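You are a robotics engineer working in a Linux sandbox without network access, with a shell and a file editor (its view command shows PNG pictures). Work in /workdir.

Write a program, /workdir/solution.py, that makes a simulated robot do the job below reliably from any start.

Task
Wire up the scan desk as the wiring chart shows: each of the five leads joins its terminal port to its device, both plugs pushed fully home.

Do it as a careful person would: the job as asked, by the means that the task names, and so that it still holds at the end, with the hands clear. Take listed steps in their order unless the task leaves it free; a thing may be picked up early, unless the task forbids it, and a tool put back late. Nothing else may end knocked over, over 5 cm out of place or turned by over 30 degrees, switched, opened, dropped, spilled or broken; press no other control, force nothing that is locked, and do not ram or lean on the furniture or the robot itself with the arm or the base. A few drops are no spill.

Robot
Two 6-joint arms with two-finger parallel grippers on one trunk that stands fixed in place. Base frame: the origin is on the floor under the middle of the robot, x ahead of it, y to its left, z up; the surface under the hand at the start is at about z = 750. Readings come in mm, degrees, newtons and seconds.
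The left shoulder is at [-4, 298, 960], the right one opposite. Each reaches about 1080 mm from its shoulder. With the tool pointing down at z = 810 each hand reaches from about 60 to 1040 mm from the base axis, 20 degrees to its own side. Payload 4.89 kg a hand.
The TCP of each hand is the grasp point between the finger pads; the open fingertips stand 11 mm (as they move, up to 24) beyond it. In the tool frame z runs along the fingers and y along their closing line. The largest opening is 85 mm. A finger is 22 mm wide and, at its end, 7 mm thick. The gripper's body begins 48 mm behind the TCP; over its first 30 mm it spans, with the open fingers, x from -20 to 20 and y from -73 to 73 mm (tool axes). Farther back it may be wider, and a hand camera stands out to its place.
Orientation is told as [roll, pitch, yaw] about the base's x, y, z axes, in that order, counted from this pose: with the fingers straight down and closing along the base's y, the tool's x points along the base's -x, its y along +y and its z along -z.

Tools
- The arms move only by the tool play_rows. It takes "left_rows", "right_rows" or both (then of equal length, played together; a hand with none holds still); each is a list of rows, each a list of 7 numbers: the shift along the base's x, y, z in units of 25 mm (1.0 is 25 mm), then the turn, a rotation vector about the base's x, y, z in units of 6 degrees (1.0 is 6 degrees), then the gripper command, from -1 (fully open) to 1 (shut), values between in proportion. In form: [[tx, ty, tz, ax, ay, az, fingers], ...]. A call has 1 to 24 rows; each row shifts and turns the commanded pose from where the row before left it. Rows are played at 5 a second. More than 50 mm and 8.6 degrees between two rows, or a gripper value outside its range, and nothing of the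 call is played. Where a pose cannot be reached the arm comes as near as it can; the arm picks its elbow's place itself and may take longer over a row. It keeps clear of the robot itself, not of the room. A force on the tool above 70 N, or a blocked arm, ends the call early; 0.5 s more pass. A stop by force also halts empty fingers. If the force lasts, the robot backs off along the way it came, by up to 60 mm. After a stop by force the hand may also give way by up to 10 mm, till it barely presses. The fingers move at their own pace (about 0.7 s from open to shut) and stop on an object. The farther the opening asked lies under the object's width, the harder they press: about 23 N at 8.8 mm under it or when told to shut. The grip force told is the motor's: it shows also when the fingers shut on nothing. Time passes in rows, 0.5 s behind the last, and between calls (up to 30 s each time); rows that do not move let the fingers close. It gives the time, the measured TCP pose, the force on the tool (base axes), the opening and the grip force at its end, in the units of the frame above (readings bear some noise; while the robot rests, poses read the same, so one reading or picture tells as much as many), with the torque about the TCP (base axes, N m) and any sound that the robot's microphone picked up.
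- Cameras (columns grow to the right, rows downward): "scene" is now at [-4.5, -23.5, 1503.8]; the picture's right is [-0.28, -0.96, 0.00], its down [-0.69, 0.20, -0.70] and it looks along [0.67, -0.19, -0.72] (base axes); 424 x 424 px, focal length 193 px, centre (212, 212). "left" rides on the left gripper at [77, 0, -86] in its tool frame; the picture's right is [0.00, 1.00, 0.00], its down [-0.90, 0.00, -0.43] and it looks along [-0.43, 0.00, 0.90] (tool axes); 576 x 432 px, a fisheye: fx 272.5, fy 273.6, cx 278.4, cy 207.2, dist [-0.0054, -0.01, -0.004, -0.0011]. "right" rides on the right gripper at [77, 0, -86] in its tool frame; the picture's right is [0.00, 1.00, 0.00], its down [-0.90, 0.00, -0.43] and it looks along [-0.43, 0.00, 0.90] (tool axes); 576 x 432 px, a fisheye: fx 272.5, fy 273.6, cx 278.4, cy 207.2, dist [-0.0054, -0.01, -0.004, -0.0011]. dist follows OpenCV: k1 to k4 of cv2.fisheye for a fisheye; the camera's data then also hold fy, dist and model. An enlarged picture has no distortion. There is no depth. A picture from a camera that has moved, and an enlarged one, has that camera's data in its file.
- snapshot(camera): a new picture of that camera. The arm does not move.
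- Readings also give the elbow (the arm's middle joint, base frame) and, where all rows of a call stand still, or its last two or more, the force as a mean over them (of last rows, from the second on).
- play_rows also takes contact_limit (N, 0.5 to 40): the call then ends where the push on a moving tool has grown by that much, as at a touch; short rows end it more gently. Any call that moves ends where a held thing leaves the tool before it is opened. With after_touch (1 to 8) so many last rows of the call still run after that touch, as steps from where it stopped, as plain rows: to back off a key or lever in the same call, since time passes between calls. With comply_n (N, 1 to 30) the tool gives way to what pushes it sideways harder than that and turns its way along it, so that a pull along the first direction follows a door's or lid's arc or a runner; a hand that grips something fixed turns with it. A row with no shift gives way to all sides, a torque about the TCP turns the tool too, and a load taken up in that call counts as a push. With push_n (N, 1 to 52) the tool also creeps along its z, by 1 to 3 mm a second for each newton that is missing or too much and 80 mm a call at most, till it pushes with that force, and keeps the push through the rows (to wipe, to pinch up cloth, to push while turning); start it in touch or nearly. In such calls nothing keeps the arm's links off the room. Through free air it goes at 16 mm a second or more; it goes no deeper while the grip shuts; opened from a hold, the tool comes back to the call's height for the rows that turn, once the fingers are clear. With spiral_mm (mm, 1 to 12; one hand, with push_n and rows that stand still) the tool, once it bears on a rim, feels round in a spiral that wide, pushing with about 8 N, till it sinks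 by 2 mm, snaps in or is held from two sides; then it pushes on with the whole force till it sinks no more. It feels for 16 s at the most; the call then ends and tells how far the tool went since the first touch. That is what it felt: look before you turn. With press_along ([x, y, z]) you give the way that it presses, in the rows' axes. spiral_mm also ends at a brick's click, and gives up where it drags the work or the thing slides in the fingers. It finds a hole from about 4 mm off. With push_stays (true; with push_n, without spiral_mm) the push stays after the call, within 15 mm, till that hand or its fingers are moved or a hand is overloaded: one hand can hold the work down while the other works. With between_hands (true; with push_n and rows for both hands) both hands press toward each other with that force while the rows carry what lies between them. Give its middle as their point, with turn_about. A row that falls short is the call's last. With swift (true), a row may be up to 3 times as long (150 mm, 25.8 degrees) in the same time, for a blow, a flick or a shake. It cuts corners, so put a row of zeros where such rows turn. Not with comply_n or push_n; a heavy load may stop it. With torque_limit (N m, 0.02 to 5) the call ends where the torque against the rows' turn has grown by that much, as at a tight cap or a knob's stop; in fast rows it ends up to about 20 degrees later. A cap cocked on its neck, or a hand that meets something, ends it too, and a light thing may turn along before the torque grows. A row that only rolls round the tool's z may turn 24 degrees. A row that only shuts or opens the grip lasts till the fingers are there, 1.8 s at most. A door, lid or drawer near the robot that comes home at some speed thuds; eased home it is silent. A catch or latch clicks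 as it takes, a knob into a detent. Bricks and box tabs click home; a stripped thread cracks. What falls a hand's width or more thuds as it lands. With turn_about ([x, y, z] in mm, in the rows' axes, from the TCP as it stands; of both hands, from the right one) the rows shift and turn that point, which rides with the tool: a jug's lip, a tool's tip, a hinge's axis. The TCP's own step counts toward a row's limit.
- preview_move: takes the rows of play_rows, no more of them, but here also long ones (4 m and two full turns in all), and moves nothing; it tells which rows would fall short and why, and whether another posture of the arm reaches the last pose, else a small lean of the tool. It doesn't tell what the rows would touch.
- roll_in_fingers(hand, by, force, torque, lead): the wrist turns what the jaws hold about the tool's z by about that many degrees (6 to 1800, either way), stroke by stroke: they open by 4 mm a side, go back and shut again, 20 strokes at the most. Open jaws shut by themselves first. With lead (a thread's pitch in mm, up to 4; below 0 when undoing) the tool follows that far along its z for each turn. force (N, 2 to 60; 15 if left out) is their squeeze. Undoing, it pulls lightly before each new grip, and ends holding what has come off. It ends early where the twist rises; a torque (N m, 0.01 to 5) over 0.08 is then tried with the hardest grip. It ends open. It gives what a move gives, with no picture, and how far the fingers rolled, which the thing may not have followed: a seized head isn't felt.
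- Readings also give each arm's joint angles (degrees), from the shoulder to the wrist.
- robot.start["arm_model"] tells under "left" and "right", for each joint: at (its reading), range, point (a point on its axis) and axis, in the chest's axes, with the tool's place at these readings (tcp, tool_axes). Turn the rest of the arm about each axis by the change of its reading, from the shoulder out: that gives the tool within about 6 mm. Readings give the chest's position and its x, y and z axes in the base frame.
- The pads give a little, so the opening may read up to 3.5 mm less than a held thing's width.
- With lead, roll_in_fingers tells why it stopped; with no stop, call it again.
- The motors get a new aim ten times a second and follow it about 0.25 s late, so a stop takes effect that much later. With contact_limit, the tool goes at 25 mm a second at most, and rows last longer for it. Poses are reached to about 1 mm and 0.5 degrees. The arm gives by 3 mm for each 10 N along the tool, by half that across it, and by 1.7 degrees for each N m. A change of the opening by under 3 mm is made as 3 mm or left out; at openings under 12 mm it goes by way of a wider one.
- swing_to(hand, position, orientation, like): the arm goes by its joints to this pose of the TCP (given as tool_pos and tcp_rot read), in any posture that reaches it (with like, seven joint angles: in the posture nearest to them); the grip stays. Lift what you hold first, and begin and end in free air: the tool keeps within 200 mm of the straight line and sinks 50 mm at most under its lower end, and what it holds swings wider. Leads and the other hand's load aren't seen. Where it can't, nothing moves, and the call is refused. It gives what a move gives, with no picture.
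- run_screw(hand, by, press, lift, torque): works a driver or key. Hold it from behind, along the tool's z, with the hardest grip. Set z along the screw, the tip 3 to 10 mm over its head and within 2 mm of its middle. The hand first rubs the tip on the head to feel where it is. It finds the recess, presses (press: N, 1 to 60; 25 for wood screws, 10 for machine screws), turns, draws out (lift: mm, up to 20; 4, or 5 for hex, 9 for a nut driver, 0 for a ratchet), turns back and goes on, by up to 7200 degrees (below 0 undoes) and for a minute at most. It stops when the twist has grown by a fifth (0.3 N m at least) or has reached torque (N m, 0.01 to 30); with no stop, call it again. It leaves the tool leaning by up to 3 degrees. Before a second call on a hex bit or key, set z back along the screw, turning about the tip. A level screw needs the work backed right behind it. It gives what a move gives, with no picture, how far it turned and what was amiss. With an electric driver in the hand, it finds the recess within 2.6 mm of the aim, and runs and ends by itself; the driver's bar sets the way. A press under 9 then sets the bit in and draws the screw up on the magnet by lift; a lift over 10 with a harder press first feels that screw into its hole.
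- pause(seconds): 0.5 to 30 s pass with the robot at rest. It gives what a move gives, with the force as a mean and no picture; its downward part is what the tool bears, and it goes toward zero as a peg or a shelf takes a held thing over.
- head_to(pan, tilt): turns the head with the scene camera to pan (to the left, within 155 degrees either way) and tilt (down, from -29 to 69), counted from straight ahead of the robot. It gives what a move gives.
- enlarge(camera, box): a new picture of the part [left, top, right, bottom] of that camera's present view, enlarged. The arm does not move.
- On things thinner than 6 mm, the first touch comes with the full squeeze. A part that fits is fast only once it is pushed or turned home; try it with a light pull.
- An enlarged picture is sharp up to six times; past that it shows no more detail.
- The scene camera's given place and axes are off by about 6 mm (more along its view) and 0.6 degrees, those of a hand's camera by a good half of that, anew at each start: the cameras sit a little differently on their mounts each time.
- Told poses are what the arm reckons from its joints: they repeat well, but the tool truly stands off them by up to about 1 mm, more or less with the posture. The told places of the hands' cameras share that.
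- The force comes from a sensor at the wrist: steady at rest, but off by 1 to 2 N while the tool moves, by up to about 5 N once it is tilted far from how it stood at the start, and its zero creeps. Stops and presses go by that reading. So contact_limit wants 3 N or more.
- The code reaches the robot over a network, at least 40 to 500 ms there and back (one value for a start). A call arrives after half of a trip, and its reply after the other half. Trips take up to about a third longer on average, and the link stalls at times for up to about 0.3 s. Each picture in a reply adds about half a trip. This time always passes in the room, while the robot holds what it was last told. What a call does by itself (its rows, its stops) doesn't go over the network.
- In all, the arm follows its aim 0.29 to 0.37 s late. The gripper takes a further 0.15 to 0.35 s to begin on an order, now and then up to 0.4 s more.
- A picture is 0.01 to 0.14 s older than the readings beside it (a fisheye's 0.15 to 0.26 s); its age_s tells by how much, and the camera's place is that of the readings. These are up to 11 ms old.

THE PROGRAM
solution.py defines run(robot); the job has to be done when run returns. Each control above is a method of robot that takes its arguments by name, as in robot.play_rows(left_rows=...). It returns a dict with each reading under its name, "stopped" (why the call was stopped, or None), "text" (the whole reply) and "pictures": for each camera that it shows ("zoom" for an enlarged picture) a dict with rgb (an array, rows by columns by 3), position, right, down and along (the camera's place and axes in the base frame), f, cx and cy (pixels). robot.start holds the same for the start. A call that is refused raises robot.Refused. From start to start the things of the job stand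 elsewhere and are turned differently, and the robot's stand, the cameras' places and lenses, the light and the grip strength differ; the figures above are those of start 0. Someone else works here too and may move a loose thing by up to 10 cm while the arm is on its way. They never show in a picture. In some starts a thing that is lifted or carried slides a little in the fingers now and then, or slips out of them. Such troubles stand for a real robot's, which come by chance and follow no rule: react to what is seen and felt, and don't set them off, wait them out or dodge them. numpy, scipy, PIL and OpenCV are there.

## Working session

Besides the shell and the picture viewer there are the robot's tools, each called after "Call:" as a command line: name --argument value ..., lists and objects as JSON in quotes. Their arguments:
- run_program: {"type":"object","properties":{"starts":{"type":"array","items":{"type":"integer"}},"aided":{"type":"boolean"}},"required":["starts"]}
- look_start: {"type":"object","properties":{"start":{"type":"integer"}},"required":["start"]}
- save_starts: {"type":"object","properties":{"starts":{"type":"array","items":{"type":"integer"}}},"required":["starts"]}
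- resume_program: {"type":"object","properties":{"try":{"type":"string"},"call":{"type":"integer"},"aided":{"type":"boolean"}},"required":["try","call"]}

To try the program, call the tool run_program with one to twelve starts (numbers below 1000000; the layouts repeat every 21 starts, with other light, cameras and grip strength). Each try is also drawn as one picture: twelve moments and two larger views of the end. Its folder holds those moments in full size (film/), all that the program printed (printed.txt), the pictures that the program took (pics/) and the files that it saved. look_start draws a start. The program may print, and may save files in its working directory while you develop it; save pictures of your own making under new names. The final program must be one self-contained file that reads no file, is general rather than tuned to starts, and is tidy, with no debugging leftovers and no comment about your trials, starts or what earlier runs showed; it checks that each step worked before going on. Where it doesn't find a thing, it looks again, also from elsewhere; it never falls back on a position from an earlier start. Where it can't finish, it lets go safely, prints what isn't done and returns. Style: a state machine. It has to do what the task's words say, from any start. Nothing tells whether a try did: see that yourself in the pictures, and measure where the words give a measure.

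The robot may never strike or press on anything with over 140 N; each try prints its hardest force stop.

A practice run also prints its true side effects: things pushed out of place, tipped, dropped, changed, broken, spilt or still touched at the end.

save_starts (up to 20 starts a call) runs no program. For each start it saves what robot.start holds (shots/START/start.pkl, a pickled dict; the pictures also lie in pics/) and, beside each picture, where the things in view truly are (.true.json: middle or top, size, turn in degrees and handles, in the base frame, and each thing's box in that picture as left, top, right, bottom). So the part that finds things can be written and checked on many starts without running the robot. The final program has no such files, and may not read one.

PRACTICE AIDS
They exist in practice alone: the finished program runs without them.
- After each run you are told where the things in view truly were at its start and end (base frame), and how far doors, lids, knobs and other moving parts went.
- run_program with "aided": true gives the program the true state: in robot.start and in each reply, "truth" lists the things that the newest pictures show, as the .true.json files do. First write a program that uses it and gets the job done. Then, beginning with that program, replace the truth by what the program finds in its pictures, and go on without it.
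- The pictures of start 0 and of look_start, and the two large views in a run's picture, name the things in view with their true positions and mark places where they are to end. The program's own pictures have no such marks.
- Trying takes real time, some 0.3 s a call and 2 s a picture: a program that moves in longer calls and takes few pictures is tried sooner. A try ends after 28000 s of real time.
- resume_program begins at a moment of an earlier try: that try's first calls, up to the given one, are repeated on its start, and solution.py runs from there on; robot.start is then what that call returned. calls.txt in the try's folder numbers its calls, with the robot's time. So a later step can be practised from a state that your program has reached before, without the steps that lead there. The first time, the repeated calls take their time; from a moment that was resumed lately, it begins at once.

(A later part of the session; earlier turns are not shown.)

```bash
cd /workdir && cat src/40_plugs.py
```

```text
# ---------------------------------------------------------------- plugs and cables

@dataclass
class Plug:
    """A plug's pose. place is the middle of its body's front; the axes point ahead, left and up."""
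    kind: Kind
    place: np.ndarray
    axes: np.ndarray

    @staticmethod
    def lying(kind, place, heading, roll=0.0):
        rise = kind.body[1 if roll else 2] / 2
        return Plug(kind, np.array([place[0], place[1], DESK_Z + rise]), turn(roll, 0, heading))

    def at(self, local):
        return self.place + np.asarray(local, float) @ self.axes.T

    def moved(self, change):
        """The plug shifted along and turned about its own axes, about its body's middle."""
        middle = np.array([-self.kind.body[0] / 2, 0.0, 0.0])
        axes = self.axes @ Rotation.from_rotvec(change[3:], degrees=True).as_matrix()
        return Plug(self.kind, self.at(middle + change[:3]) - axes @ middle, axes)

    def seen_from(self, position, axes):
        return Plug(self.kind, axes.T @ (self.place - position), axes.T @ self.axes)

    def carried_to(self, position, axes):
        return Plug(self.kind, position + axes @ self.place, axes @ self.axes)

    def angle_to(self, other):
        return float(np.degrees(Rotation.from_matrix(self.axes.T @ other.axes).magnitude()))

    @property
    def heading(self):
        return heading_of(self.axes[:, 0])

    @property
    def middle(self):
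        return self.at([-self.kind.body[0] / 2, 0, 0])

    @property
    def nose(self):
        return self.at([self.kind.tip[0], 0, 0])

    @property
    def tail(self):
        return self.at([-self.kind.body[0] - BOOT, 0, 0])

    @property
    def on_its_side(self):
        return not self.kind.round and abs(self.axes[2, 1]) > 0.7


@dataclass(eq=False)
class Lead:
    row: int                                        # of the chart
    colour: tuple
    other_colours: list
    kind: Kind
    sockets: list                                   # the left one first
    loose: list = field(default_factory=list)       # its plugs that were last seen lying about

    @property
    def empty_sockets(self):
        return [socket for socket in self.sockets if not socket.filled]

    def lane(self, socket, place):
        """How surely (0 to 1) this lead's cable, hanging from a socket, is in the way of a plug at a place."""
        middle = socket.place[1] + (-10 if socket is self.sockets[0] else 10)
        return float(np.clip((45 - abs(place[1] - middle)) / 15, 0, 1))

    def pairs(self):
        """Which loose plug goes to which socket, as (socket, plug), such that the ends don't cross."""
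        if len(self.loose) == len(self.empty_sockets):
            return list(zip(self.empty_sockets, sorted(self.loose, key=lambda plug: -plug.tail[1])))
        return [(min(self.empty_sockets, key=lambda socket: np.linalg.norm(socket.place - plug.place)), plug)
                for plug in self.loose]


def best_first(harm, effort):
    """The task to begin with, in the order with the least harm. harm[i, j] is done if i comes before j."""
    @lru_cache(maxsize=None)
    def least(rest):
        return min((harm[first, list(rest)].sum() + least(rest - {first}) for first in rest), default=0.0)

    tasks = frozenset(range(len(harm)))
    return min(tasks, key=lambda first: 1.2 * harm[first].sum() + least(tasks - {first}) + effort[first])


def rod(start, end, start_width, end_width):
    angles = np.linspace(0, 2 * np.pi, 24, endpoint=False)
    return np.array([[x, width / 2 * np.cos(a), width / 2 * np.sin(a)]
                     for x, width in ((start, start_width), (end, end_width)) for a in angles])


def body_corners(kind, inset=0.0):
    """Points whose hull is a plug's body, in the plug's axes."""
    length, width, height = np.array(kind.body) - 2 * inset
    if kind.round:
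        return rod(-inset, -inset - length, width, width)
    return np.array([[x, y, z] for x in (-inset, -inset - length)
                     for y in (-width / 2, width / 2) for z in (-height / 2, height / 2)])


def plug_pattern(view, plug, reach):
    """How a plug would look on a map of the desk at 1 mm to a cell: weights for its inside and its rim."""
    def drawn(local):
        flat = view.on_plane(view.project(plug.at(local)), plug.middle, Z) - plug.middle
        image = np.zeros((2 * reach + 1, 2 * reach + 1), np.uint8)
        cv2.fillConvexPoly(image, cv2.convexHull(np.round((flat[:, :2] + reach) * 16).astype(np.int32)), 1, shift=4)
        return image

    rear = -plug.kind.body[0]
    body, boot = drawn(body_corners(plug.kind, 0.8)), drawn(rod(rear, rear - BOOT - 3, 6, 2))
    cable = drawn(rod(rear, rear - BOOT - 12, 7, 14))
    near, far = (cv2.dilate(body, cv2.getStructuringElement(cv2.MORPH_ELLIPSE, (n, n))) for n in (3, 11))
    rim, boot = far & ~near & ~cable & 1, boot & ~body & 1
    return (0.85 * body / body.sum() + 0.15 * boot / max(boot.sum(), 1) - rim / rim.sum()).astype(np.float32)


def find_plugs(view, lead, middle, size):
    """The lead's plugs that lie on a piece of the desk, as (score, plug), the surest first."""
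    middle = np.array([middle[0], middle[1], DESK_Z + lead.kind.body[2] / 2])
    points = grid(middle, X, Y, size, 1.0)
    own = view.sample(points, view.coloured([lead.colour]))
    covered = view.sample(points, view.coloured(lead.other_colours))
    image = np.maximum(own, 0.5 * covered)
    headings = np.arange(-180, 180, 8)
    scores = []
    for heading in headings:
        plug = Plug.lying(lead.kind, middle + turn(0, 0, heading) @ [lead.kind.body[0] / 2, 0, 0], heading)
        scores.append(cv2.filter2D(image, -1, plug_pattern(view, plug, 44), borderType=cv2.BORDER_CONSTANT))
    best, choice = np.max(scores, axis=0), np.argmax(scores, axis=0)
    found = []
    for _ in range(3):
        _, score, _, (u, v) = cv2.minMaxLoc(best)
        heading = headings[choice[v, u]]
        plug = Plug.lying(lead.kind, points[v, u] + turn(0, 0, heading) @ [lead.kind.body[0] / 2, 0, 0], heading)
        if score > 0.5 and view.shows(np.array([plug.nose, plug.tail])).all():
            found.append((score, plug))
        for along in (-12, 0, 12):
            cv2.circle(best, tuple(int(c) for c in (u, v) + along * plug.axes[:2, 0]), 11, 0.0, -1)
    return found


def outline_edges(view, lead, plug, reach):
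    """Points of the body's outline, their outward directions in the picture, and where its edge is seen.

    The edge is where the lead's colour falls off most steeply. Also gives the share of the outline that is on it.
    """
    rounding = 0.2 if plug.kind.round else 1.5
    corners = body_corners(plug.kind, rounding)
    pixels = view.project(plug.at(corners))
    hull = cv2.convexHull(pixels.astype(np.float32), returnPoints=False).ravel()
    scale = view.scale(plug.middle)
    points, normals = [], []
    for a, b in zip(hull, np.roll(hull, -1)):
        side = pixels[b] - pixels[a]
        length = np.linalg.norm(side)
        count = int(length * scale / 0.8 + 0.6)
        for share in (np.arange(count) + 0.5) / max(count, 1):
            points.append(corners[a] + share * (corners[b] - corners[a]))
            normals.append(np.array([side[1], -side[0]]) / length)
    points, normals = np.array(points), np.array(normals)
    steps = np.arange(-reach - 0.7, reach + 0.75, 0.1)
    scales = ((plug.at(points) - view.position) @ view.axes[2] / view.focal[0])[:, None]
    lines = (view.project(plug.at(points))[:, None] + normals[:, None] * ((steps + rounding) / scales)[..., None])
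    own, other, tint = (cv2.remap(image, *lines.astype(np.float32).transpose(2, 0, 1), cv2.INTER_LINEAR) for image in (
        view.coloured([lead.colour]), view.coloured(lead.other_colours), view.tint(lead.colour)))
    steps = steps[7:-7]
    is_edge = (own[:, :-14] > 0.5) & (tint[:, 14:] < 0.55 * tint[:, :-14])
    fall = np.where(is_edge, (tint[:, 5:-9] - tint[:, 9:-5]) * (1 - 0.5 * np.abs(steps) / reach), 0)
    offset = steps[np.argmax(fall, axis=1)]
    edges = view.project(plug.at(points)) + normals * offset[:, None] / scales
    open_view = (other.max(axis=1) < 0.5) & view.shows(plug.at(points), 4)
    seen = (fall.max(axis=1) > 0) & open_view
    share = np.sum(seen & (np.abs(offset) < 0.6)) / max(open_view.sum(), 0.5 * len(points))
    return points[seen], normals[seen] * scales[seen], edges[seen], share


def fit_plug(views, lead, guess, spread, reaches=(5.0, 3.0, 1.5, 1.0)):
    """The pose near a guess whose outline fits the views, and the share of the outline that does.

    spread tells how far off the guess may be, along and about the plug's own axes.
    """
    change = np.zeros(6)
    for reach in reaches:
        edges = [outline_edges(view, lead, guess.moved(change), reach) for view in views]

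        def residuals(values):
            plug = guess.moved(values)
            misses = np.concatenate([np.sum((view.project(plug.at(points)) - seen) * normals, axis=1)
                                     for view, (points, normals, seen, _) in zip(views, edges)]) / (reach / 5)
            return np.concatenate([0.5 * np.sign(misses) * np.sqrt(np.log1p(misses ** 2)), values / spread])

        change = least_squares(residuals, change, x_scale=np.minimum(spread, 2), max_nfev=12).x
    plug = guess.moved(change)
    return plug, float(np.mean([outline_edges(view, lead, plug, 1.0)[3] for view in views]))


def fit_lying_plug(views, lead, rough):
    """Fit a plug that lies flat or on its side: right on the desk, unless it is plainly propped up."""
    free = np.array([8.0, 8.0, 1.5, 0.1 if lead.kind.round else 3.0, 4.0, 15.0])
    fits = []
    for roll in (0,) if lead.kind.round else (0, 90):
        plug, share = fit_plug(views, lead, Plug.lying(lead.kind, rough.place, rough.heading, roll), free)
        flat, merit = Plug.lying(lead.kind, plug.place, plug.heading, roll), share
        if plug.middle[2] - flat.middle[2] < 1.8 and plug.angle_to(flat) < 7:
            plug, merit = fit_plug(views, lead, flat, ON_THE_DESK, (2.0, 1.0))
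        fits.append((merit - 0.05 * plug.on_its_side, plug, share))
    return max(fits, key=lambda fit: fit[0])[1:]


def trace_cable(view, lead, plug, length):
    """Points along a plug's cable, 4 mm apart, from its boot on."""
    mask = np.maximum(view.coloured([lead.colour]), 0.45 * view.coloured(lead.other_colours))
    point, heading = np.array([*plug.tail[:2], DESK_Z + CABLE / 2]), plug.heading + 180
    path = [point]
    while len(path) * 4 < length:
        turns = np.arange(-30.0, 31.0, 3.0)
        ahead = np.stack([np.cos(np.radians(heading + turns)), np.sin(np.radians(heading + turns)), 0 * turns], -1)
        fan = point + ahead[:, None] * np.arange(2.0, 15.0)[None, :, None]
        cover = view.sample(fan, mask).mean(axis=1)
        if cover.max() < 0.25:
            break
        best = np.argmax(np.convolve(cover, np.ones(5) / 5, "same") - np.abs(turns) / 600)
        point, heading = point + 4 * ahead[best], heading + turns[best]
        path.append(point)


# ---------------------------------------------------------------- where the fingers can go

@dataclass
class Hold:
    """A pose of the hand around something of a given width, with the opening to get there."""
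    position: np.ndarray
    axes: np.ndarray
    width: float
    opening: float
    floor: float = 0.0          # what is lower than this over the desk is passed over
    on_cable: bool = False

    def room(self):
        """Points that fill the room of the fingers as they come down and shut, and the room between them."""
        local = np.array([[x, side * y, FINGER_TIP - up]
                          for up in (-1, 1, 3, 5, 8, 11, 14, 18, 22, 26, 30, 35, 40, 45, 50)
                          for y in np.arange((self.width / 2 + 2) % 1.5, self.opening / 2 + (9 if up < 6 else 15), 1.5)
                          for x in np.arange(-12.5, 13, 2.5) for side in (-1, 1)])
        points = self.position + local @ self.axes.T
        matter = points[:, 2] > DESK_Z + max(self.floor, 1.0)
        between = np.abs(local[:, 1]) < self.width / 2 + 1.9
        return points[matter & ~between], points[matter & between]


class Clutter:
    """Where the leads lie around one plug, going by their colours in views from two sides."""

    def __init__(self, views, plug, own, leads):
        self.views, self.plug, self.own, self.leads = views, plug, own, leads
        self.half_height = plug.kind.body[1 if plug.on_its_side else 2] / 2
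        self.outlines = [np.zeros(view.rgb.shape[:2], np.uint8) for view in views]
        for view, outline in zip(views, self.outlines):
            for part in (body_corners(plug.kind, -1.0), rod(-plug.kind.body[0], -plug.kind.body[0] - BOOT, 10, 8)):
                cv2.fillConvexPoly(outline, cv2.convexHull(np.round(view.project(plug.at(part))).astype(np.int32)), 1)

    def occupied(self, points, own_from=0.0):
        """Which points lie within a lead; for the plug's own lead, only those from some height over the desk on.

        Only a lead that hangs from a socket can be high up.
        """
        on_plug = np.array([view.sample(points[None], outline)[0] > 0
                            for view, outline in zip(self.views, self.outlines)])
        outside = np.array([~view.shows(points) for view in self.views])
        found = np.zeros(len(points), bool)
        for lead in self.leads:
            seen = np.array([view.sample(points[None], view.coloured([lead.colour]))[0] > 0.5 for view in self.views])
            hidden = on_plug & (points[:, 2] < self.plug.middle[2] + self.half_height)
            possible = points[:, 2] < DESK_Z + 20
            for socket in lead.sockets:
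                possible |= socket.filled & (np.linalg.norm(points - socket.place, axis=1) < 190)
            if lead is self.own:
                seen, hidden = seen & ~on_plug, on_plug if len(lead.empty_sockets) == 1 else hidden
                possible &= points[:, 2] > DESK_Z + own_from
            found |= possible & seen.any(axis=0) & (seen | hidden | outside).all(axis=0)
        return found

    def crowding(self, hold):
        fingers, between = hold.room()
        return int(self.occupied(fingers).sum() + self.occupied(between, own_from=21.0).sum())

    def room_map(self, cable):
        """For the desk around the plug, the distance to the nearest other thing; as a function of points."""
        plug = self.plug
        points = grid(np.array([*plug.middle[:2], DESK_Z + CABLE / 2]), X, Y, (440, 440), 1.0)
        own, taken = (np.any([view.sample(points, view.coloured(colours)) > 0.5 for view in self.views], axis=0)
                      .astype(np.uint8) for colours in ([self.own.colour], self.own.other_colours))
        for path, thickness in ((cable, 12), (np.array([plug.place, plug.tail]), 32)):
            cv2.polylines(own, [(path - points[0, 0])[:, :2].astype(np.int32)], False, 0, thickness)
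        free = np.any([view.shows(points) for view in self.views], axis=0) & (own + taken == 0)
        room = cv2.distanceTransform(free.astype(np.uint8), cv2.DIST_L2, 3)
        return lambda places: room[tuple(np.clip(places - points[0, 0], 0, 440).astype(int).T[1::-1])]

    def cover(self, height):
        """Where along the plug, from the front of its body, a cable passes over it within some height."""
        kind = self.plug.kind
        along = np.arange(-kind.body[0] - BOOT, kind.tip[0], 1.0)
        tops = np.where((along < 0) & (along > -kind.body[0]), self.half_height, 2.5)
        return along[np.any([self.occupied(self.plug.at(along[:, None] * X) + (tops + rise)[:, None] * Z, 21.0)
                             for rise in np.arange(0.0, height + 1, 2.0)], axis=0)]


def working_holds(plug):
    """Holds from which a plug can be pushed home: leaning back, with the fingers behind the body's front."""
    axes = tool_axes(0, -TILT, plug.heading)
    position = plug.place - HOLD_BEHIND * (turn(0, 0, plug.heading) @ X)
    position[2] = plug.middle[2] - plug.kind.body[2] / 2 + HOLD_RISE
    return [Hold(position, axes, plug.kind.body[1], plug.kind.body[1] + slack) for slack in (12.0, 6.0)]


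def pushing_hold(plug):
    """The hold on a plug's boot from which the fingertips bear on the back of its body."""
    axes = tool_axes(0, -TILT, plug.heading)
    return Hold(plug.at([-plug.kind.body[0] - 2.5, 0.0, -1.5]) - axes @ FINGER_CORNER, axes, 7.0, 20.0)


def moving_holds(plug, cable):
    """Upright holds on a plug or its cable, which are only good for shifting it."""
    def upright(point, heading, rise, width, **more):
        yaw = wrap(heading) if abs(wrap(heading)) <= 90 else wrap(heading + 180)
        position = np.array([point[0], point[1], DESK_Z + rise + FINGER_TIP])
        return Hold(position, tool_axes(0, 0, yaw), width, max(width + 7, 14.0), **more)

    length, width = plug.kind.body[0], plug.kind.body[2 if plug.on_its_side else 1]
    raised = max(plug.middle[2] - DESK_Z - plug.kind.body[1 if plug.on_its_side else 2] / 2, 0.0)
    holds = [upright(plug.at(along * X), plug.heading, rise, width, floor=floor)
             for rise, floor in ((1.0 + raised, 0.0), (CABLE + 0.3, 8.5)) for along in np.arange(-length - 4, 5.0, 3.0)]
    for index in range(1, len(cable) - 3):
        behind, ahead = cable[index + 3], cable[max(index - 3, 0)]
        holds.append(upright((behind + ahead + 2 * cable[index]) / 4, heading_of(ahead - behind), 0.0, CABLE + 2,
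                             on_cable=True))
    return holds


def ways_to_shift(plug, hold):
    """Where a hold can take a plug, as (the hand's shift, its turn, the plug's new pose).

    A plug that is held by its cable can only be dragged, and swings in line as it follows.
    """
    arm = (plug.middle - hold.position) * [1, 1, 0]
    for shift in grid(STILL, X, Y, (240, 240), 10.0).reshape(-1, 3):
        distance, slant = np.linalg.norm(shift), wrap(heading_of(arm) - heading_of(-shift))
        if distance < 25 or (hold.on_cable and abs(slant) > 65):
            continue
        if hold.on_cable:
            trailing = 2 * np.arctan(np.tan(np.radians(slant) / 2) * np.exp(-distance / np.linalg.norm(arm)))
            turns = [np.degrees(trailing) - slant]
        else:
            turns = {np.clip(heading - plug.heading, -80, 80) for heading in (-25.0, 0.0, 25.0)}
        for angle in turns:
            place = hold.position + shift + turn(0, 0, angle) @ (plug.place - hold.position)
            yield shift, angle, Plug.lying(plug.kind, place, plug.heading + angle)
```

```bash
cd /workdir && cat src/50_arm.py src/60_job.py
```

```text
# ---------------------------------------------------------------- the arms

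def enlarge(robot, camera, whole, points):
    """An enlarged picture around some points; whole is the camera's present full view."""
    pixels = whole.project(points).reshape(-1, 2)
    side = int(np.clip(np.ptp(pixels, axis=0).max(), whole.size.min() / 6, whole.size.min()))
    corner = np.clip((pixels.min(0) + pixels.max(0) - side) / 2, 0, whole.size - side).astype(int)
    box = [int(value) for value in (*corner, *(corner + side))]
    reply = robot.enlarge(camera=camera, box=box)
    Arm.robot_last = reply  # DBG
    return reply["pictures"]["zoom"]


class Arm:
    """One arm with its gripper and camera. It keeps track of the pose that it was last told."""

    FULLY_OPEN = 85.0
    # The corners of the fingers, the knuckles, the gripper's body and the camera, in the tool's axes.
    CORNERS = np.array([[x, side * y, z] for side in (-1, 1) for x, y, z in (
        (11, 22, 24), (-11, 22, 24), (20, 52, -40), (-20, 52, -40), (-53, 25, -78), (-53, 25, -122),
        (88, 22, -78), (101, 22, -106))], float)

    def __init__(self, robot, side):
        self.robot, self.side, self.reading = robot, side, robot.start
        self.base = np.array([60.0, 420.0 if side == "left" else -420.0, 960.0])
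        self.aim, self.aim_axes = self.position, self.axes
        self.opening = self.FULLY_OPEN
        self.mount = np.zeros(6)
        self.desk_colour = None
        self.heard = ""
        self.whole = View(robot.start["pictures"][side])
        self.lens = self.axes.T @ (self.whole.position - self.position)
        self.lens_axes = self.whole.axes @ self.axes

    @property
    def position(self):
        return np.array(self.reading[self.side + "_tool_pos"], float)

    @property
    def axes(self):
        return tool_axes(*self.reading[self.side + "_tcp_rot"])

    @property
    def force(self):
        return np.array(self.reading[self.side + "_wrist_force"], float)

    @property
    def width(self):
        return float(self.reading[self.side + "_width"])

    def reaches(self, position, axes):
        """Whether the wrist, 242 mm behind the TCP, is within the span of the arm's two long links."""
        x, y, z = position - 242 * axes[:, 2] - self.base
        return np.hypot(np.sqrt(max(x * x + y * y - 134 ** 2, 0)) - 100, z) < 797

    def play(self, steps, **options):
        """Play steps of (shift, rotation vector). Returns why they were stopped, or None."""
        fingers = 1 - 2 * self.opening / self.FULLY_OPEN
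        for first in range(0, len(steps), 24):
            batch = steps[first:first + 24]
            rows = [[*map(float, shift / 25), *map(float, twist / 6), float(fingers)] for shift, twist in batch]
            self.reading = self.robot.play_rows(**{self.side + "_rows": rows}, **options)
            self.heard += "".join(line for line in self.reading["text"].splitlines() if line.startswith("heard"))
            for shift, twist in batch:
                self.aim = self.aim + shift
                self.aim_axes = Rotation.from_rotvec(twist, degrees=True).as_matrix() @ self.aim_axes
            dbg_play(self, len(batch), options)  # DBG
            if self.reading["stopped"]:
                self.aim, self.aim_axes = self.position, self.axes
                return self.reading["stopped"]
        return None

    def steps_to(self, poses, pace):
        steps, position, axes = [], self.aim, self.aim_axes
        for next_position, next_axes in poses:
            shift = next_position - position
            twist = Rotation.from_matrix(next_axes @ axes.T).as_rotvec(degrees=True)
            count = int(np.ceil(max(np.linalg.norm(shift) / pace, np.linalg.norm(twist) / 8) - 1e-3))
            steps += [(shift / count, twist / count) for _ in range(count)]
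            position, axes = next_position, next_axes
        return steps

    def move(self, *poses, pace=45.0, rest=0):
        """Go through poses in free air, then stand still for some rows."""
        stopped = self.play(self.steps_to(poses, pace) + [(STILL, STILL)] * rest)
        missing = np.linalg.norm(self.position - self.aim)
        self.aim, self.aim_axes = self.position, self.axes
        if stopped:
            raise Trouble(f"the {self.side} arm was stopped: {stopped}")
        if missing > 15:
            raise Trouble(f"the {self.side} arm fell {missing:.0f} mm short of its aim")

    def shift(self, offset, pace=45.0, rest=0):
        self.move((self.aim + offset, self.aim_axes), pace=pace, rest=rest)

    def feel(self, offset, limit, pace=3.0):
        """Go slowly until something pushes back. True if it did; the aim then stays where the hand got to."""
        start, axes = self.aim, self.aim_axes
        touched = self.play(self.steps_to([(start + offset, axes)], pace), contact_limit=limit)
        if touched:
            self.aim, self.aim_axes = start + offset * ((self.position - start) @ offset) / (offset @ offset), axes
        return bool(touched)

    def grip(self, opening):
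        self.opening = opening
        self.play([(STILL, STILL)] * 2)

    def viewpoint(self, target, axes, distance, lean):
        """The pose from which the camera sees a target, lean degrees from the tool's z toward the fingers."""
        sight = axes @ [-np.sin(np.radians(lean)), 0.0, np.cos(np.radians(lean))]
        return target - distance * sight - axes @ self.lens, axes

    def look(self, points):
        """An enlarged picture that shows these points."""
        self.whole.position = self.position + self.axes @ (self.lens + self.mount[:3])
        self.whole.axes = self.lens_axes @ self.axes.T
        view = View(enlarge(self.robot, self.side, self.whole, points), self.axes).mounted(self.mount)
        view.desk_colour = self.desk_colour
        dbg_view(view)  # DBG
        return view

    def finger_middle(self, view):
        """Where a view shows the middle between the shut fingers, along the tool's y: their backs mirror each other."""
        points = grid(self.position + self.axes @ [11.0, 0.0, 12.0], *self.axes.T[1:], (self.width + 18, 16), 0.1)
        grey = cv2.GaussianBlur(np.log(view.sample(points).mean(axis=2) + 10), (0, 0), 1.5)
        edges = np.sqrt(np.abs(np.gradient(grey.mean(axis=0)))).astype(np.float32)
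        scores = cv2.matchTemplate(np.pad(edges, 50, mode="edge"), edges[::-1].copy(), cv2.TM_CCOEFF_NORMED).ravel()
        dbg("   middle", (np.argmax(scores) - 50) * 0.05, scores.max())  # DBG
        return (np.argmax(scores) - 50) * 0.05 if scores.max() > 0.6 else 0.0


# ---------------------------------------------------------------- the job

class Job:
    """The state machine. Each state is a method that returns the next state, or None at the end."""

    HEAD_POSES = ((-8, 35), (-22, 33), (8, 37))                     # (pan, tilt), one after the other
    STRIPS = (140.0, -200.0, -540.0)                                # the desk is surveyed in strips along y
    MEASURING_TURNS = ((45, 0), (22, 35), (22, -35), (8, 0))        # the tool's (tilt, yaw)
    WORK_OPENING = 50.0                                             # the fingers are then out of the camera's way
    STANDOFF = 24.0                                                 # from here the hole shows over the plug's nose
    POKES = ((0, 0), (0, 2), (0, -2), (1.6, 0), (-1.6, 0))          # (left, up) from where the hole is seen
    MOST_FAILURES = 7                                               # for one socket
    MOST_CLEARINGS = 2                                              # for one socket
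    MOST_SHIFTS = 4                                                 # of one plug, in a row
    MOST_LOOKS = 4                                                  # at the sockets and the chart

    def __init__(self, robot):
        self.robot = robot
        self.arms = (Arm(robot, "left"), Arm(robot, "right"))
        self.scene = self.desk_colour = self.chart = None
        self.sockets, self.leads = [], []
        self.inward = X                                             # into the sockets
        self.looks = self.shifts = self.pokes = 0
        # What is being worked on:
        self.arm = self.arms[1]
        self.lead = self.socket = self.plug = self.clutter = self.hold = None
        self.in_the_way_of = None                                   # a socket whose cable would bury the plug
        self.held = None                                            # the plug in the tool's axes
        self.held_look = None                                       # the same by its outline alone, to tell a slip by

    def run(self):
        state = self.survey
        while state:
            dbg("==", state.__name__, self.socket and self.sockets.index(self.socket))  # DBG
            if self.arm.reading["time"] > DBG_TIME and state == self.choose: state = self.finish  # DBG
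            try:
                state = state()
            except (Trouble, self.robot.Refused) as trouble:
                print(f"{state.__name__}: {trouble}")
                dbg("!!", trouble)  # DBG
                state = None if state == self.finish else self.finish if state == self.recover else self.recover

    # -- the room

    def depth(self, points):
        """How far points lie behind the devices' fronts; negative before them."""
        return (points - self.sockets[0].place) @ self.inward

    def possible(self, arm, position, axes):
        """Whether an arm reaches a pose, with its hand clear of the devices and the desk."""
        corners = position + Arm.CORNERS @ axes.T
        depth, rise = self.depth(corners), corners[:, 2] - DESK_Z
        return arm.reaches(position, axes) and np.all(
            (rise > -1) & ((depth < -3) | ((depth < 45) & (rise > DEVICE_RISE))))

    def seated(self, socket, gap=None):
        """The pose of a plug in a socket, or with its nose a gap before it."""
        back = 0.0 if gap is None else socket.kind.tip[0] + gap
        return Plug(socket.kind, socket.place - back * self.inward, turn(0, 0, heading_of(self.inward)))

    def lead_of(self, socket):
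        return next(lead for lead in self.leads if socket in lead.sockets)

    def arms_for(self, plug):
        """The arms that can hold a plug in this pose, the one at work first."""
        hold = working_holds(plug)[0]
        return sorted((arm for arm in self.arms if arm.reaches(hold.position + 10 * self.inward, hold.axes)),
                      key=lambda arm: arm is not self.arm)

    # -- moving and looking

    def travel(self, arm, position, axes, rest=0):
        """Take an empty hand somewhere, over the plugs and cables."""
        height = DESK_Z + 100
        poses = [(arm.aim + max(height - arm.aim[2], 0) * Z, arm.aim_axes),
                 (position + max(height - position[2], 0) * Z, axes), (position, axes)]
        arm.move(*poses, rest=rest)

    def park(self, arm):
        home = np.array([450.0, 480.0 if arm.side == "left" else -750.0, 1100.0])
        if np.linalg.norm(arm.aim - home) > 15:
            self.travel(arm, home, tool_axes())

    def put_to_work(self, arm):
        for other in self.arms:
            if other is not arm:
                self.park(other)
        self.arm, arm.opening = arm, self.WORK_OPENING

    def look_down(self, target, heading, roll, distance, half):
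        """Look at a piece of the desk from beside and behind a heading, as steeply as there is room for."""
        yaw = np.clip(heading if abs(heading) <= 90 else wrap(heading + 180), -45, 45)
        for tilt in (15, 25, 35, 45):
            for share in (1.0, 0.5, 0.0):
                pose = self.arm.viewpoint(target, tool_axes(roll, -tilt, yaw * share), distance, 5)
                if self.possible(self.arm, *pose):
                    self.travel(self.arm, *pose, rest=2)
                    return self.arm.look(grid(target, pose[1][:, 0], pose[1][:, 1], (2 * half, 2 * half), half))
        raise Trouble("the hand can't get to a place to look from")

    def turn_head(self, attempt):
        pan, tilt = self.HEAD_POSES[attempt % len(self.HEAD_POSES)]
        self.robot.head_to(pan=pan, tilt=tilt)
        self.scene = View(self.robot.snapshot(camera="scene")["pictures"]["scene"])

    def scene_view(self, points):
        view = View(enlarge(self.robot, "scene", self.scene, points))
        view.desk_colour = self.desk_colour
        dbg_view(view)  # DBG
        return view

    def desk_views(self):
        for arm in self.arms:
            self.park(arm)
        return [self.scene_view(grid(np.array([780.0, y, DESK_Z + 20]), X, Y, (400, 400), 200))
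                for y in self.STRIPS]

    def loose_plugs(self, view, lead, middle, size):
        """What find_plugs finds, without the devices and the plugs that are in their sockets."""
        taken = [view.on_plane(view.project(self.seated(socket).middle), (DESK_Z + 5) * Z, Z)
                 for socket in lead.sockets if socket.filled]
        return [(score, plug) for score, plug in find_plugs(view, lead, middle, size)
                if self.depth(plug.middle) < 5 and all(np.linalg.norm(plug.middle - place) > 25 for place in taken)]

    # -- states: getting to know the desk

    def survey(self):
        """Find the row of sockets and the chart with the head's camera."""
        self.turn_head(self.looks)
        self.looks += 1
        views = self.desk_views()
        self.sockets = socket_row(views)
        if len(self.sockets) < 2 * LEAD_COUNT:
            raise Trouble(f"only {len(self.sockets)} sockets are seen")
        middle = np.mean([socket.place for socket in self.sockets], axis=0)
        self.desk_colour = views[1].median_colour(grid(middle - [160, 0, SOCKET_RISE], X, Y, (200, 300), 5))
        for y in (0.0, -400.0, 400.0):
            wide = self.scene_view(grid(np.array([middle[0] + 200, y, DESK_Z + 250]), Y, Z, (800, 400), 200))
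            bars = chart_bars(wide)
            if bars:
                left, right = (np.mean([bar[side] for bar in bars], axis=0) for side in (0, 1))
                frame = np.array([left - 0.95 * (right - left), right + 0.95 * (right - left)])
                close = self.scene_view(wide.position + 1000 * wide.rays(frame))
                bars = chart_bars(close)
                if bars:
                    self.chart = [(bar[2], [chart_label(close, bars, row, side) for side in (0, 1)])
                                  for row, bar in enumerate(bars)]
                    return self.measure
        raise Trouble("the wiring chart is not seen")

    def measure(self):
        """See the sockets from several sides with both hands, which also shows how their cameras sit."""
        places = np.array([socket.place for socket in self.sockets])
        shots = []
        for index, arm in enumerate(self.arms):
            self.put_to_work(arm)
            own = [place for place in places if arm.reaches(place - 20 * X, tool_axes(0, -TILT, 0))]
            targets = np.linspace(own[0], own[-1], max(len(own), 5))
            for count, target in enumerate(targets if arm.side == "left" else targets[::-1]):
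                poses = (arm.viewpoint(target, tool_axes(0, -tilt, yaw), 260, 22 - 0.3 * tilt)
                         for tilt, yaw in np.roll(self.MEASURING_TURNS, -count, axis=0))
                pose = next((pose for pose in poses if arm.reaches(*pose)), None)
                if pose:
                    self.travel(arm, *pose, rest=2)
                    view = arm.look(grid(target, pose[1][:, 1], Z, (260, 20), 10))
                    shots.append((index, view, first_sightings(view, self.sockets)))
            arm.desk_colour = np.median([view.median_colour(grid(view.on_plane(view.size / 2, places[0], Z) - [
                70, 0, SOCKET_RISE], X, Y, (80, 200), 5)) for owner, view, _ in shots if owner == index], axis=0)
        places, mounts, _ = adjust(shots, places, np.zeros((2, 6)))

        inward = np.cross(places[0] - places[-1], Z) / np.linalg.norm(places[0] - places[-1])
        votes = [[] for _ in places]
        for owner, view, sightings in shots:
            view.mounted(mounts[owner])
            sightings.clear()
            for index, place in enumerate(places):
                score, seen, kind = match_socket(view, place, inward, KINDS, 3.0)
                if score > 0.85 and view.shows(place, 14 / view.scale(place)):
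                    sightings.append((index, view.project(seen)))
                    whole = view.shows(grid(place + LABEL_RISE * Z, Y, Z, (76, 16), 4)).all()
                    votes[index].append((kind, whole - view.rays(view.project(place)) @ -inward, view))
        if not all(votes):
            raise Trouble("the hands' cameras did not see every socket")
        places, mounts, errors = adjust(shots, places, mounts)
        dbg("mounts", mounts[0], mounts[1], "errors", np.sort(errors)[-3:], "x", places[:, 0], "y", places[:, 1], "z", places[:, 2])  # DBG
        if np.percentile(errors, 80) > 1.0:
            raise Trouble("the views of the sockets don't agree")

        self.inward = np.cross(places[0] - places[-1], Z) / np.linalg.norm(places[0] - places[-1])
        for arm, mount in zip(self.arms, mounts):
            arm.mount = mount
        for socket, place, seen in zip(self.sockets, places, votes):
            kinds = [kind for kind, _, _ in seen]
            socket.place, socket.kind = place, max(KINDS, key=kinds.count)
            socket.label = socket_label(max(seen, key=lambda vote: vote[1])[2], place, self.inward)
        return self.read_chart

    def read_chart(self):
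        """Match the chart's words to the sockets' labels; that tells which lead joins which two."""
        words = [word for _, pair in self.chart for word in pair]
        scores = np.array([[likeness(word, socket.label) for socket in self.sockets] for word in words])
        rows, columns = linear_sum_assignment(scores, maximize=True)
        dbg("chart", columns, scores[rows, columns] * 100, [c for c, _ in self.chart])  # DBG
        colours = [colour for colour, _ in self.chart]
        leads = []
        for row, colour in enumerate(colours):
            sockets = [self.sockets[index] for index in sorted(columns[2 * row:2 * row + 2])]
            if sockets[0].kind is not sockets[1].kind or scores[rows, columns][2 * row:2 * row + 2].min() < 0.5:
                raise Trouble(f"row {row + 1} of the chart doesn't match the sockets")
            leads.append(Lead(row + 1, colour, colours[:row] + colours[row + 1:], sockets[0].kind, sockets))
        # Short spans go first, so that the long ones come to lie around them.
        self.leads = sorted(leads, key=lambda lead: np.linalg.norm(lead.sockets[0].place - lead.sockets[1].place))
        return self.overview

    def overview(self):
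        """Find the loose plugs with the head's camera. After trouble it looks from another pose."""
        leads = [lead for lead in self.leads if lead.empty_sockets]
        if leads:
            self.turn_head(self.looks - 1 + sum(socket.failures for socket in self.sockets))
            views = self.desk_views()
        for lead in leads:
            found = [item for view, y in zip(views, self.STRIPS)
                     for item in self.loose_plugs(view, lead, np.array([760.0, y]), (400, 480))]
            found += [(0.7, plug) for plug in lead.loose]
            lead.loose = []
            for score, plug in sorted(found, key=lambda item: -item[0]):
                if len(lead.loose) < len(lead.empty_sockets) and all(
                        np.linalg.norm(plug.middle - other.middle) > 15 for other in lead.loose):
                    dbg("  ", lead.row, score, dbg_plug(plug))  # DBG
                    lead.loose.append(plug)
        return self.choose
```

```bash
cd /workdir && cat src/70_work.py
```

```text
    # -- states: taking up a plug

    def harm(self, task, later):
        """How bad it is to do a task before another: its cable may bury the other plug, or twist the lead."""
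        (lead, socket, _), (other_lead, other_socket, other_plug) = task, later
        if task is later:
            return 0.0
        neighbours = sum(np.linalg.norm(socket.place - each.place) < 60 for each in self.sockets)
        twists = lead is other_lead and (socket.place - other_plug.middle)[1] * (socket.place - other_socket.place)[1] < 0
        return neighbours * lead.lane(socket, other_plug.middle) + 0.8 * twists

    def choose(self):
        """Pick the next plug and socket. When every socket has its plug, pick the next one to check."""
        undone = [socket for socket in self.sockets if not socket.home and socket.failures < self.MOST_FAILURES]
        waiting = [socket for socket in undone if not socket.filled]
        if not undone:
            return self.finish
        if not waiting:
            self.socket = min(undone, key=lambda socket: np.linalg.norm(socket.place - self.arm.position))
            self.lead = self.lead_of(self.socket)
            return self.check_socket
        tasks = [(lead, socket, plug) for lead in self.leads for socket, plug in lead.pairs() if socket in waiting]
        if not tasks:
            for socket in waiting:
                socket.failures += 1
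            return self.overview

        task = tasks[best_first(np.array([[self.harm(task, later) for later in tasks] for task in tasks]),
                                [0.3 * socket.failures + np.linalg.norm(socket.place - plug.place) / 1000
                                 for _, socket, plug in tasks])]
        buried = [other for other in tasks if other is not task and other[1].clearings < self.MOST_CLEARINGS
                  and task[0].lane(task[1], other[2].middle) > 0.6]
        self.in_the_way_of = task[1] if buried else None
        self.lead, self.socket, self.plug = buried[0] if buried else task
        self.socket.clearings += bool(buried)
        dbg("   choice", self.sockets.index(task[1]), [self.sockets.index(o[1]) for o in buried])  # DBG
        self.shifts = 0
        for socket in self.sockets:
            socket.home = False     # work on one lead may tug at any other
        return self.inspect

    def inspect(self):
        """Look at the plug from two sides, and decide whether it can be taken as it lies."""
        lead, able = self.lead, self.arms_for(self.seated(self.socket))
        near = self.arms_for(Plug.lying(lead.kind, self.plug.place, 0.0))
        if not able or not near:
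            raise Trouble("the plug or its socket is out of reach")
        self.put_to_work(next((arm for arm in near if arm in able), near[0]))
        inner = 1 if self.arm.side == "left" else -1

        wide = self.look_down(self.plug.middle - 15 * self.inward, self.plug.heading, 14 * inner, 310, 130)
        found = [plug for _, plug in self.loose_plugs(wide, lead, self.plug.middle, (320, 320))]
        unseen = [plug for plug in lead.loose if not wide.shows(plug.middle, 60)]
        lead.loose = (found + [plug for plug in unseen if all(
            np.linalg.norm(plug.middle - other.middle) > 40 for other in found)])[:len(lead.empty_sockets)]
        dbg("   wide", wide.number, [dbg_plug(p) for p in found])  # DBG
        rough = next((plug for socket, plug in lead.pairs() if socket is self.socket), None)
        if rough is None:
            raise Trouble("the plug is not where it was seen")

        close = self.look_down(rough.tail, rough.heading, -18 * inner, 200, 68)
        self.plug, share = fit_lying_plug([wide, close], lead, rough)
        lead.loose = [plug for plug in lead.loose if plug is not rough]
        dbg("   fit", close.number, dbg_plug(self.plug), share); dbg_truth(self.arm, lead, self.plug)  # DBG
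        if share < 0.45:
            raise Trouble("what was taken for the plug doesn't have its shape")
        lead.loose.append(self.plug)
        self.clutter = Clutter([wide, close], self.plug, lead, self.leads)
        self.hold = self.free_hold() if self.arm in able and not self.in_the_way_of else None
        if self.hold:
            return self.take
        behind = self.look_down(self.plug.at(-85 * X), self.plug.heading, -16 * inner, 310, 150)
        self.clutter = Clutter([behind, wide, close], self.plug, lead, self.leads)
        return self.shift_plug

    def free_hold(self):
        """A working hold on the plug for which there is room, or None."""
        plug, cover = self.plug, self.clutter.cover(36)
        dbg("   cover", cover, [self.clutter.crowding(h) for h in working_holds(self.plug)], [bool(self.possible(self.arm, h.position, h.axes)) for h in working_holds(self.plug)])  # DBG
        if plug.on_its_side or abs(plug.heading) > 70 or np.any(cover > -plug.kind.body[0]):
            return None
        return next((hold for hold in working_holds(plug) if self.clutter.crowding(hold) <= 3
                     and self.possible(self.arm, hold.position, hold.axes)), None)

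    def hover(self, hold):
        """Stop over a hold and make sure that the plug is still there. Returns how far it lies from its place."""
        self.arm.opening = self.WORK_OPENING
        self.travel(self.arm, hold.position + 45 * Z, hold.axes, rest=2)
        view = self.arm.look(self.plug.at(body_corners(self.plug.kind, -14.0)))
        plug, share = fit_plug([view], self.lead, self.plug, ON_THE_DESK, (3.0, 1.5, 1.0))
        dbg("   hover", view.number, dbg_plug(plug), share)  # DBG
        if share < 0.4 or np.linalg.norm(plug.middle - self.plug.middle) > 3:
            raise Trouble("the plug is no longer where it was")
        return plug.middle - self.plug.middle

    def close_on(self, hold):
        """Come down to a hold, feeling for things in the way, and shut the fingers."""
        arm = self.arm
        arm.opening = hold.opening
        arm.move((hold.position + 30 * Z, hold.axes), rest=1)
        touched = arm.feel(-24 * Z, 6.0, pace=5.0) or arm.feel(-(9 if hold.on_cable else 6) * Z, 3.5, pace=1.5)
        if touched:
            if arm.position[2] - hold.position[2] > 2.0:
                raise Trouble("the fingers met something on their way down")
            arm.shift(0.6 * Z)
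        elif hold.on_cable:
            arm.shift(2 * Z)
        arm.grip(0.0)

    def take(self):
        """Grip the plug for plugging in, and see how it sits between the fingers."""
        arm, plug = self.arm, self.plug
        self.hold.position += self.hover(self.hold)
        self.close_on(self.hold)
        # The pads have centred the plug and squared it up.
        pitch = -np.degrees(np.arcsin(plug.axes[2, 0]))
        self.held = Plug(plug.kind, plug.place, turn(0, pitch, heading_of(-arm.axes[:, 0]))).seen_from(
            arm.position, arm.axes)
        self.held_look, self.pokes = self.held, 0
        self.lead.loose = [other for other in self.lead.loose if other is not plug]
        self.held_look = self.see_held(least_slip=2.0)[1]
        return self.carry

    def best_shift(self, hold, cable):
        """The way to shift the plug to where it lies well, with room around it and out of the sockets' lanes."""
        room, able = self.clutter.room_map(cable), self.arms_for(self.seated(self.socket))
        lanes = [(self.lead_of(socket), socket, 30 if socket is self.in_the_way_of else 10) for socket in self.sockets
                 if socket.filled or (self.in_the_way_of and socket is not self.socket)]
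        anchors = [socket.place for socket in self.lead.sockets if socket.filled]
        best, choice = -np.inf, None
        for shift, angle, goal in ways_to_shift(self.plug, hold):
            if not (-270 < self.depth(goal.tail) and self.depth(goal.nose) < -35
                    and self.sockets[-1].place[1] - 40 < goal.middle[1] < self.sockets[0].place[1] + 60
                    and all(np.linalg.norm(goal.tail - anchor) < 340 for anchor in anchors)):
                continue
            merit = (min(room(goal.at(np.linspace(-goal.kind.body[0] - 6, 4, 6)[:, None] * X)).min(), 34.0)
                     - 0.04 * np.linalg.norm(shift) - 0.05 * abs(angle) - 0.3 * max(abs(goal.heading) - 50, 0)
                     - sum(weight * lead.lane(socket, goal.middle) for lead, socket, weight in lanes))
            if merit > best:
                arms = self.arms_for(goal)
                merit -= 50 * (self.arm not in arms) + 20 * all(arm not in able for arm in arms)
                merit -= 0.1 * abs(goal.place[1] - self.socket.place[1]) * (self.arm not in able)
            if merit > best and hold.on_cable:
                merit -= min(0.1 * sum(self.clutter.crowding(replace(hold, position=hold.position + share * shift, floor=19.0))
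                                       for share in (0.2, 0.4, 0.6, 0.8, 1.0)), 40)
            if merit > best:
                best, choice = merit, (shift, angle, goal)
        dbg("   spot", best, choice and dbg_plug(choice[2]))  # DBG
        return choice

    def plan_shift(self):
        """A hold with room that is near the plug's middle, and the way to go with it. Failures bring others up."""
        cable = trace_cable(self.clutter.views[0], self.lead, self.plug, 200)
        holds = [hold for hold in moving_holds(self.plug, cable) if self.possible(self.arm, hold.position + Z, hold.axes)
                 and self.clutter.views[0].shows(hold.position, 40)]
        costs = np.array([self.clutter.crowding(hold) + np.linalg.norm((hold.position - self.plug.middle)[:2]) / 10
                          + (hold.floor > 0) + 3 * hold.on_cable for hold in holds])
        order = np.argsort(costs)
        good = np.sum(costs < costs.min(initial=np.inf) + 8)
        for index in (*np.roll(order[:good], -3 * self.socket.failures), *order[good:good + 10]):
            way = self.best_shift(holds[index], cable)
            if way:
                dbg("   holds", list(map(int, costs)), "take", float((holds[index].position - self.plug.place) @ self.plug.axes[:, 0]), "cost", costs[index], holds[index].floor)  # DBG
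                return holds[index], *way
        raise Trouble("there is no way to shift the plug")

    def shift_plug(self):
        """Lay a plug that is hemmed in, in the way or lying badly down again where it can be taken."""
        arm, plug = self.arm, self.plug
        self.shifts += 1
        if self.shifts > self.MOST_SHIFTS:
            raise Trouble("the plug can't be laid free")
        hold, shift, angle, goal = self.plan_shift()
        hold.position += self.hover(hold)
        self.close_on(hold)
        if not 1.0 < arm.width < hold.width + 5:
            raise Trouble(f"the fingers shut to {arm.width:.1f} mm, not on the lead")

        axes = turn(0, 0, angle) @ hold.axes
        if plug.on_its_side and not hold.on_cable:
            roll = (50.0 if arm.side == "right" else -50.0) * np.sign(goal.axes[0, 0])
            axes = Rotation.from_rotvec(roll * goal.axes[:, 0], degrees=True).as_matrix() @ axes
        end = arm.aim + shift + (FINGER_TIP - 5) * (hold.axes - axes)[:, 2]
        if hold.on_cable:
            arm.move((arm.aim + 8 * Z, hold.axes), (end + 12 * Z, axes), pace=10.0)
        else:
            clear = arm.aim + 3 * Z - 35 * plug.axes[:, 0] * np.any(self.clutter.cover(40) > -plug.kind.body[0])
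            arm.move((clear, hold.axes), (clear + 50 * Z, hold.axes), (end + 53 * Z, axes), (end + 12 * Z, axes), pace=16.0)
        arm.feel(end + 0.5 * Z - arm.aim, 4.0)
        self.let_go()
        self.lead.loose = [goal if other is plug else other for other in self.lead.loose]
        self.plug = goal
        return self.overview if self.in_the_way_of else self.inspect

    # -- states: plugging in

    def tool_for(self, plug):
        """The pose of the hand that puts the held plug in this pose."""
        axes = plug.axes @ self.held.axes.T
        return plug.place - axes @ self.held.place, axes

    def lift_to(self, goal):
        """Take the held plug up, over the other leads and down to a pose."""
        arm = self.arm
        poses = [self.held.carried_to(arm.aim, arm.aim_axes), Plug(goal.kind, goal.place.copy(), goal.axes)]
        clear = arm.aim - max(self.depth(poses[0].nose) + 3, 0) * self.inward
        for plug in poses:
            plug.place -= max(self.depth(plug.nose) + 45, 0) * self.inward
            plug.place[2] = self.socket.place[2] + 22
        arm.move((clear, arm.aim_axes), (clear + 15 * Z, arm.aim_axes), *map(self.tool_for, (*poses, goal)),
                 pace=20.0, rest=2)

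    def carry(self):
        self.lift_to(self.seated(self.socket, self.STANDOFF))
        return self.aim

    def see_held(self, least_slip, also=()):
        """Look at the held plug and allow for a slip. Returns the view, and the pose that its outline gives."""
        arm, before = self.arm, self.held_look
        if abs(arm.width - before.kind.body[1]) > 1.5:
            raise Trouble(f"the fingers are {arm.width:.1f} mm apart, which is not the plug's width")
        plug = before.carried_to(arm.position, arm.axes)
        view = arm.look(np.vstack([plug.at(body_corners(plug.kind, -12.0)), *also]))
        self.held.place[1] = before.place[1] = arm.finger_middle(view)
        plug, share = fit_plug([view], self.lead, before.carried_to(arm.position, arm.axes), IN_THE_FINGERS)
        now = plug.seen_from(arm.position, arm.axes) if share > 0.35 else before
        dbg("   held", view.number, "prior", dbg_plug(self.held.carried_to(arm.position, arm.axes)), "fit", dbg_plug(plug), share, "slip", np.linalg.norm(now.nose - before.nose), now.angle_to(before)); dbg_truth(arm, self.lead, self.held.carried_to(arm.position, arm.axes))  # DBG
        if max(np.linalg.norm(now.nose - before.nose), np.linalg.norm(now.middle - before.middle)) > least_slip:
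            self.held = self.held.seen_from(before.place, before.axes).carried_to(now.place, now.axes)
            self.held_look = now
        return view, now

    def aim(self):
        """See the plug and the hole in one picture, and bring the plug's nose right before the hole."""
        arm, socket = self.arm, self.socket
        view, _ = self.see_held(least_slip=0.8, also=[socket.place + 10 * Z])
        score, hole, _ = match_socket(view, socket.place, self.inward, [socket.kind], 2.5,
                                      np.array(socket.kind.hole) + 4)
        dbg("   hole", score, hole - socket.place)  # DBG
        goal, (left, up) = self.seated(socket, 2.5), self.POKES[self.pokes]
        if score > 0.92 and np.linalg.norm(hole - socket.place) < 2.0:
            goal.place += hole - socket.place
        goal.place += left * goal.axes[:, 1] + up * Z
        position, axes = self.tool_for(goal)
        arm.move((position - 3 * self.inward, axes), pace=6.0, rest=1)
        arm.move((position, axes), rest=1)
        dbg("   off", self.held.carried_to(arm.position, arm.axes).nose - goal.nose, "poke", self.pokes)  # DBG
        return self.press

    def push(self, in_hole):
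        """Push toward the sockets in small steps, giving way sideways, until it gets hard; then ease off.

        The plate around a hole stops a plug dead, while in the hole it goes on against growing resistance.
        Returns whether it is in the hole, and whether it snapped home.
        """
        arm, zero = self.arm, self.arm.force
        arm.heard, step, met = "", 4.5 * self.inward, np.inf
        for _ in range(18):
            arm.play([(step / 2, STILL)] * 2)
            load = arm.force - zero
            force, depth = -load @ self.inward, self.depth(arm.position + arm.axes @ FINGER_CORNER)
            met = min(met, depth) if force > 3.5 else met
            in_hole, snapped = in_hole or depth > met + 1.5, "snap" in arm.heard
            dbg("   push", self.depth(self.held.carried_to(arm.position, arm.axes).nose) if self.held else depth, force)  # DBG
            if depth > -1.5 or force > (27 if in_hole and not snapped else 13):
                break
            sideways = load + force * self.inward
            step = 1.5 * self.inward + (sideways - np.clip(sideways, -2, 2)) / (3 * STIFFNESS)
        dbg("   pressed nose", self.held.carried_to(arm.position, arm.axes).nose - self.socket.place if self.held else depth, in_hole, snapped)  # DBG
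        arm.move((arm.aim - max(force - 3, 0) / STIFFNESS * self.inward, arm.aim_axes))
        return in_hole or snapped, snapped

    def let_go(self):
        self.held = None
        self.arm.grip(max(self.arm.width + 9, 16.0))
        self.arm.shift(-45 * self.arm.aim_axes[:, 2], pace=15.0)

    def press(self):
        """Push the plug into its socket. If it meets the plate instead, draw back and aim again."""
        arm = self.arm
        in_hole, snapped = self.push(in_hole=False)
        if in_hole:
            self.socket.filled = True
            self.let_go()
            return self.overview if snapped else self.check_socket
        depth = self.depth(self.held.carried_to(arm.position, arm.axes).nose)
        arm.shift(-(depth + self.STANDOFF) * self.inward, pace=5.0, rest=2)
        self.pokes += 1
        if abs(depth - 1.0) > 3.2:
            raise Trouble("the plug has slid along the fingers")
        if self.pokes == len(self.POKES):
            raise Trouble("the plug doesn't go into the hole")
        return self.aim

    def check_socket(self):
        """See whether the socket's plug is there, and fully home."""
        socket, seat = self.socket, self.seated(self.socket)
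        self.put_to_work(self.arms_for(seat)[0])
        for roll in (0, 15, -15):
            view = self.look_down(seat.middle, 0.0, roll, 200, 40)
            self.plug, share = fit_plug([view], self.lead, seat, IN_A_SOCKET, (8.0, 5.0, 3.0, 1.5, 1.0))
            dbg("   seated", view.number, self.sockets.index(socket), self.plug.place - seat.place, dbg_plug(self.plug), share); dbg_truth(self.arm, self.lead, self.plug)  # DBG
            if share > 0.45:
                socket.filled = True
                socket.home = self.depth(self.plug.place) > (-2.5 if socket.pushed else -1.3)
                return self.overview if socket.home else self.push_home
        socket.filled = socket.pushed = False
        socket.failures += 1
        return self.overview

    def push_home(self):
        """Push a plug that sticks out of its socket from behind, where the fingers can't slip on it."""
        hold = pushing_hold(self.plug)
        self.socket.failures += self.socket.pushed
        self.socket.pushed = True
        self.travel(self.arm, hold.position + 45 * Z, hold.axes)
        self.close_on(hold)
        self.push(in_hole=True)
        self.let_go()
        return self.check_socket if self.socket.failures < self.MOST_FAILURES else self.overview

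    # -- states: after trouble, and at the end

    def recover(self):
        """Lay back what the hand holds and get clear, then start over with the plug."""
        arm = self.arm
        if not self.leads:
            return self.survey if self.looks < self.MOST_LOOKS else self.finish
        if self.socket:
            self.socket.failures += 1
        if self.held:
            plug = self.held.carried_to(arm.position, arm.axes)
            if arm.width > 2 and plug.place[2] > DESK_Z + 20:
                plug = Plug.lying(plug.kind, self.plug.place - max(self.depth(self.plug.nose) + 20, 0) * self.inward,
                                  self.plug.heading)
                self.lift_to(Plug(plug.kind, plug.place + 15 * Z, plug.axes))
                arm.feel(-15 * Z, 4.0)
            self.lead.loose.append(Plug.lying(plug.kind, plug.place, plug.heading))
        if arm.opening == 0:
            self.let_go()
        else:
            arm.shift(-45 * arm.aim_axes[:, 2], pace=15.0)
        return self.overview

    def finish(self):
        for arm in self.arms:
            self.park(arm)
        if not self.leads:
            print("Not done: the sockets and the chart could not be made out, so nothing is plugged in.")
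        for lead in self.leads:
            count = sum(not socket.home for socket in lead.sockets)
            if count:
                print(f"Not done: {count} plug(s) of the lead in row {lead.row} of the chart are not seen to be home.")
        return None


def run(robot):
    Job(robot).run()
```

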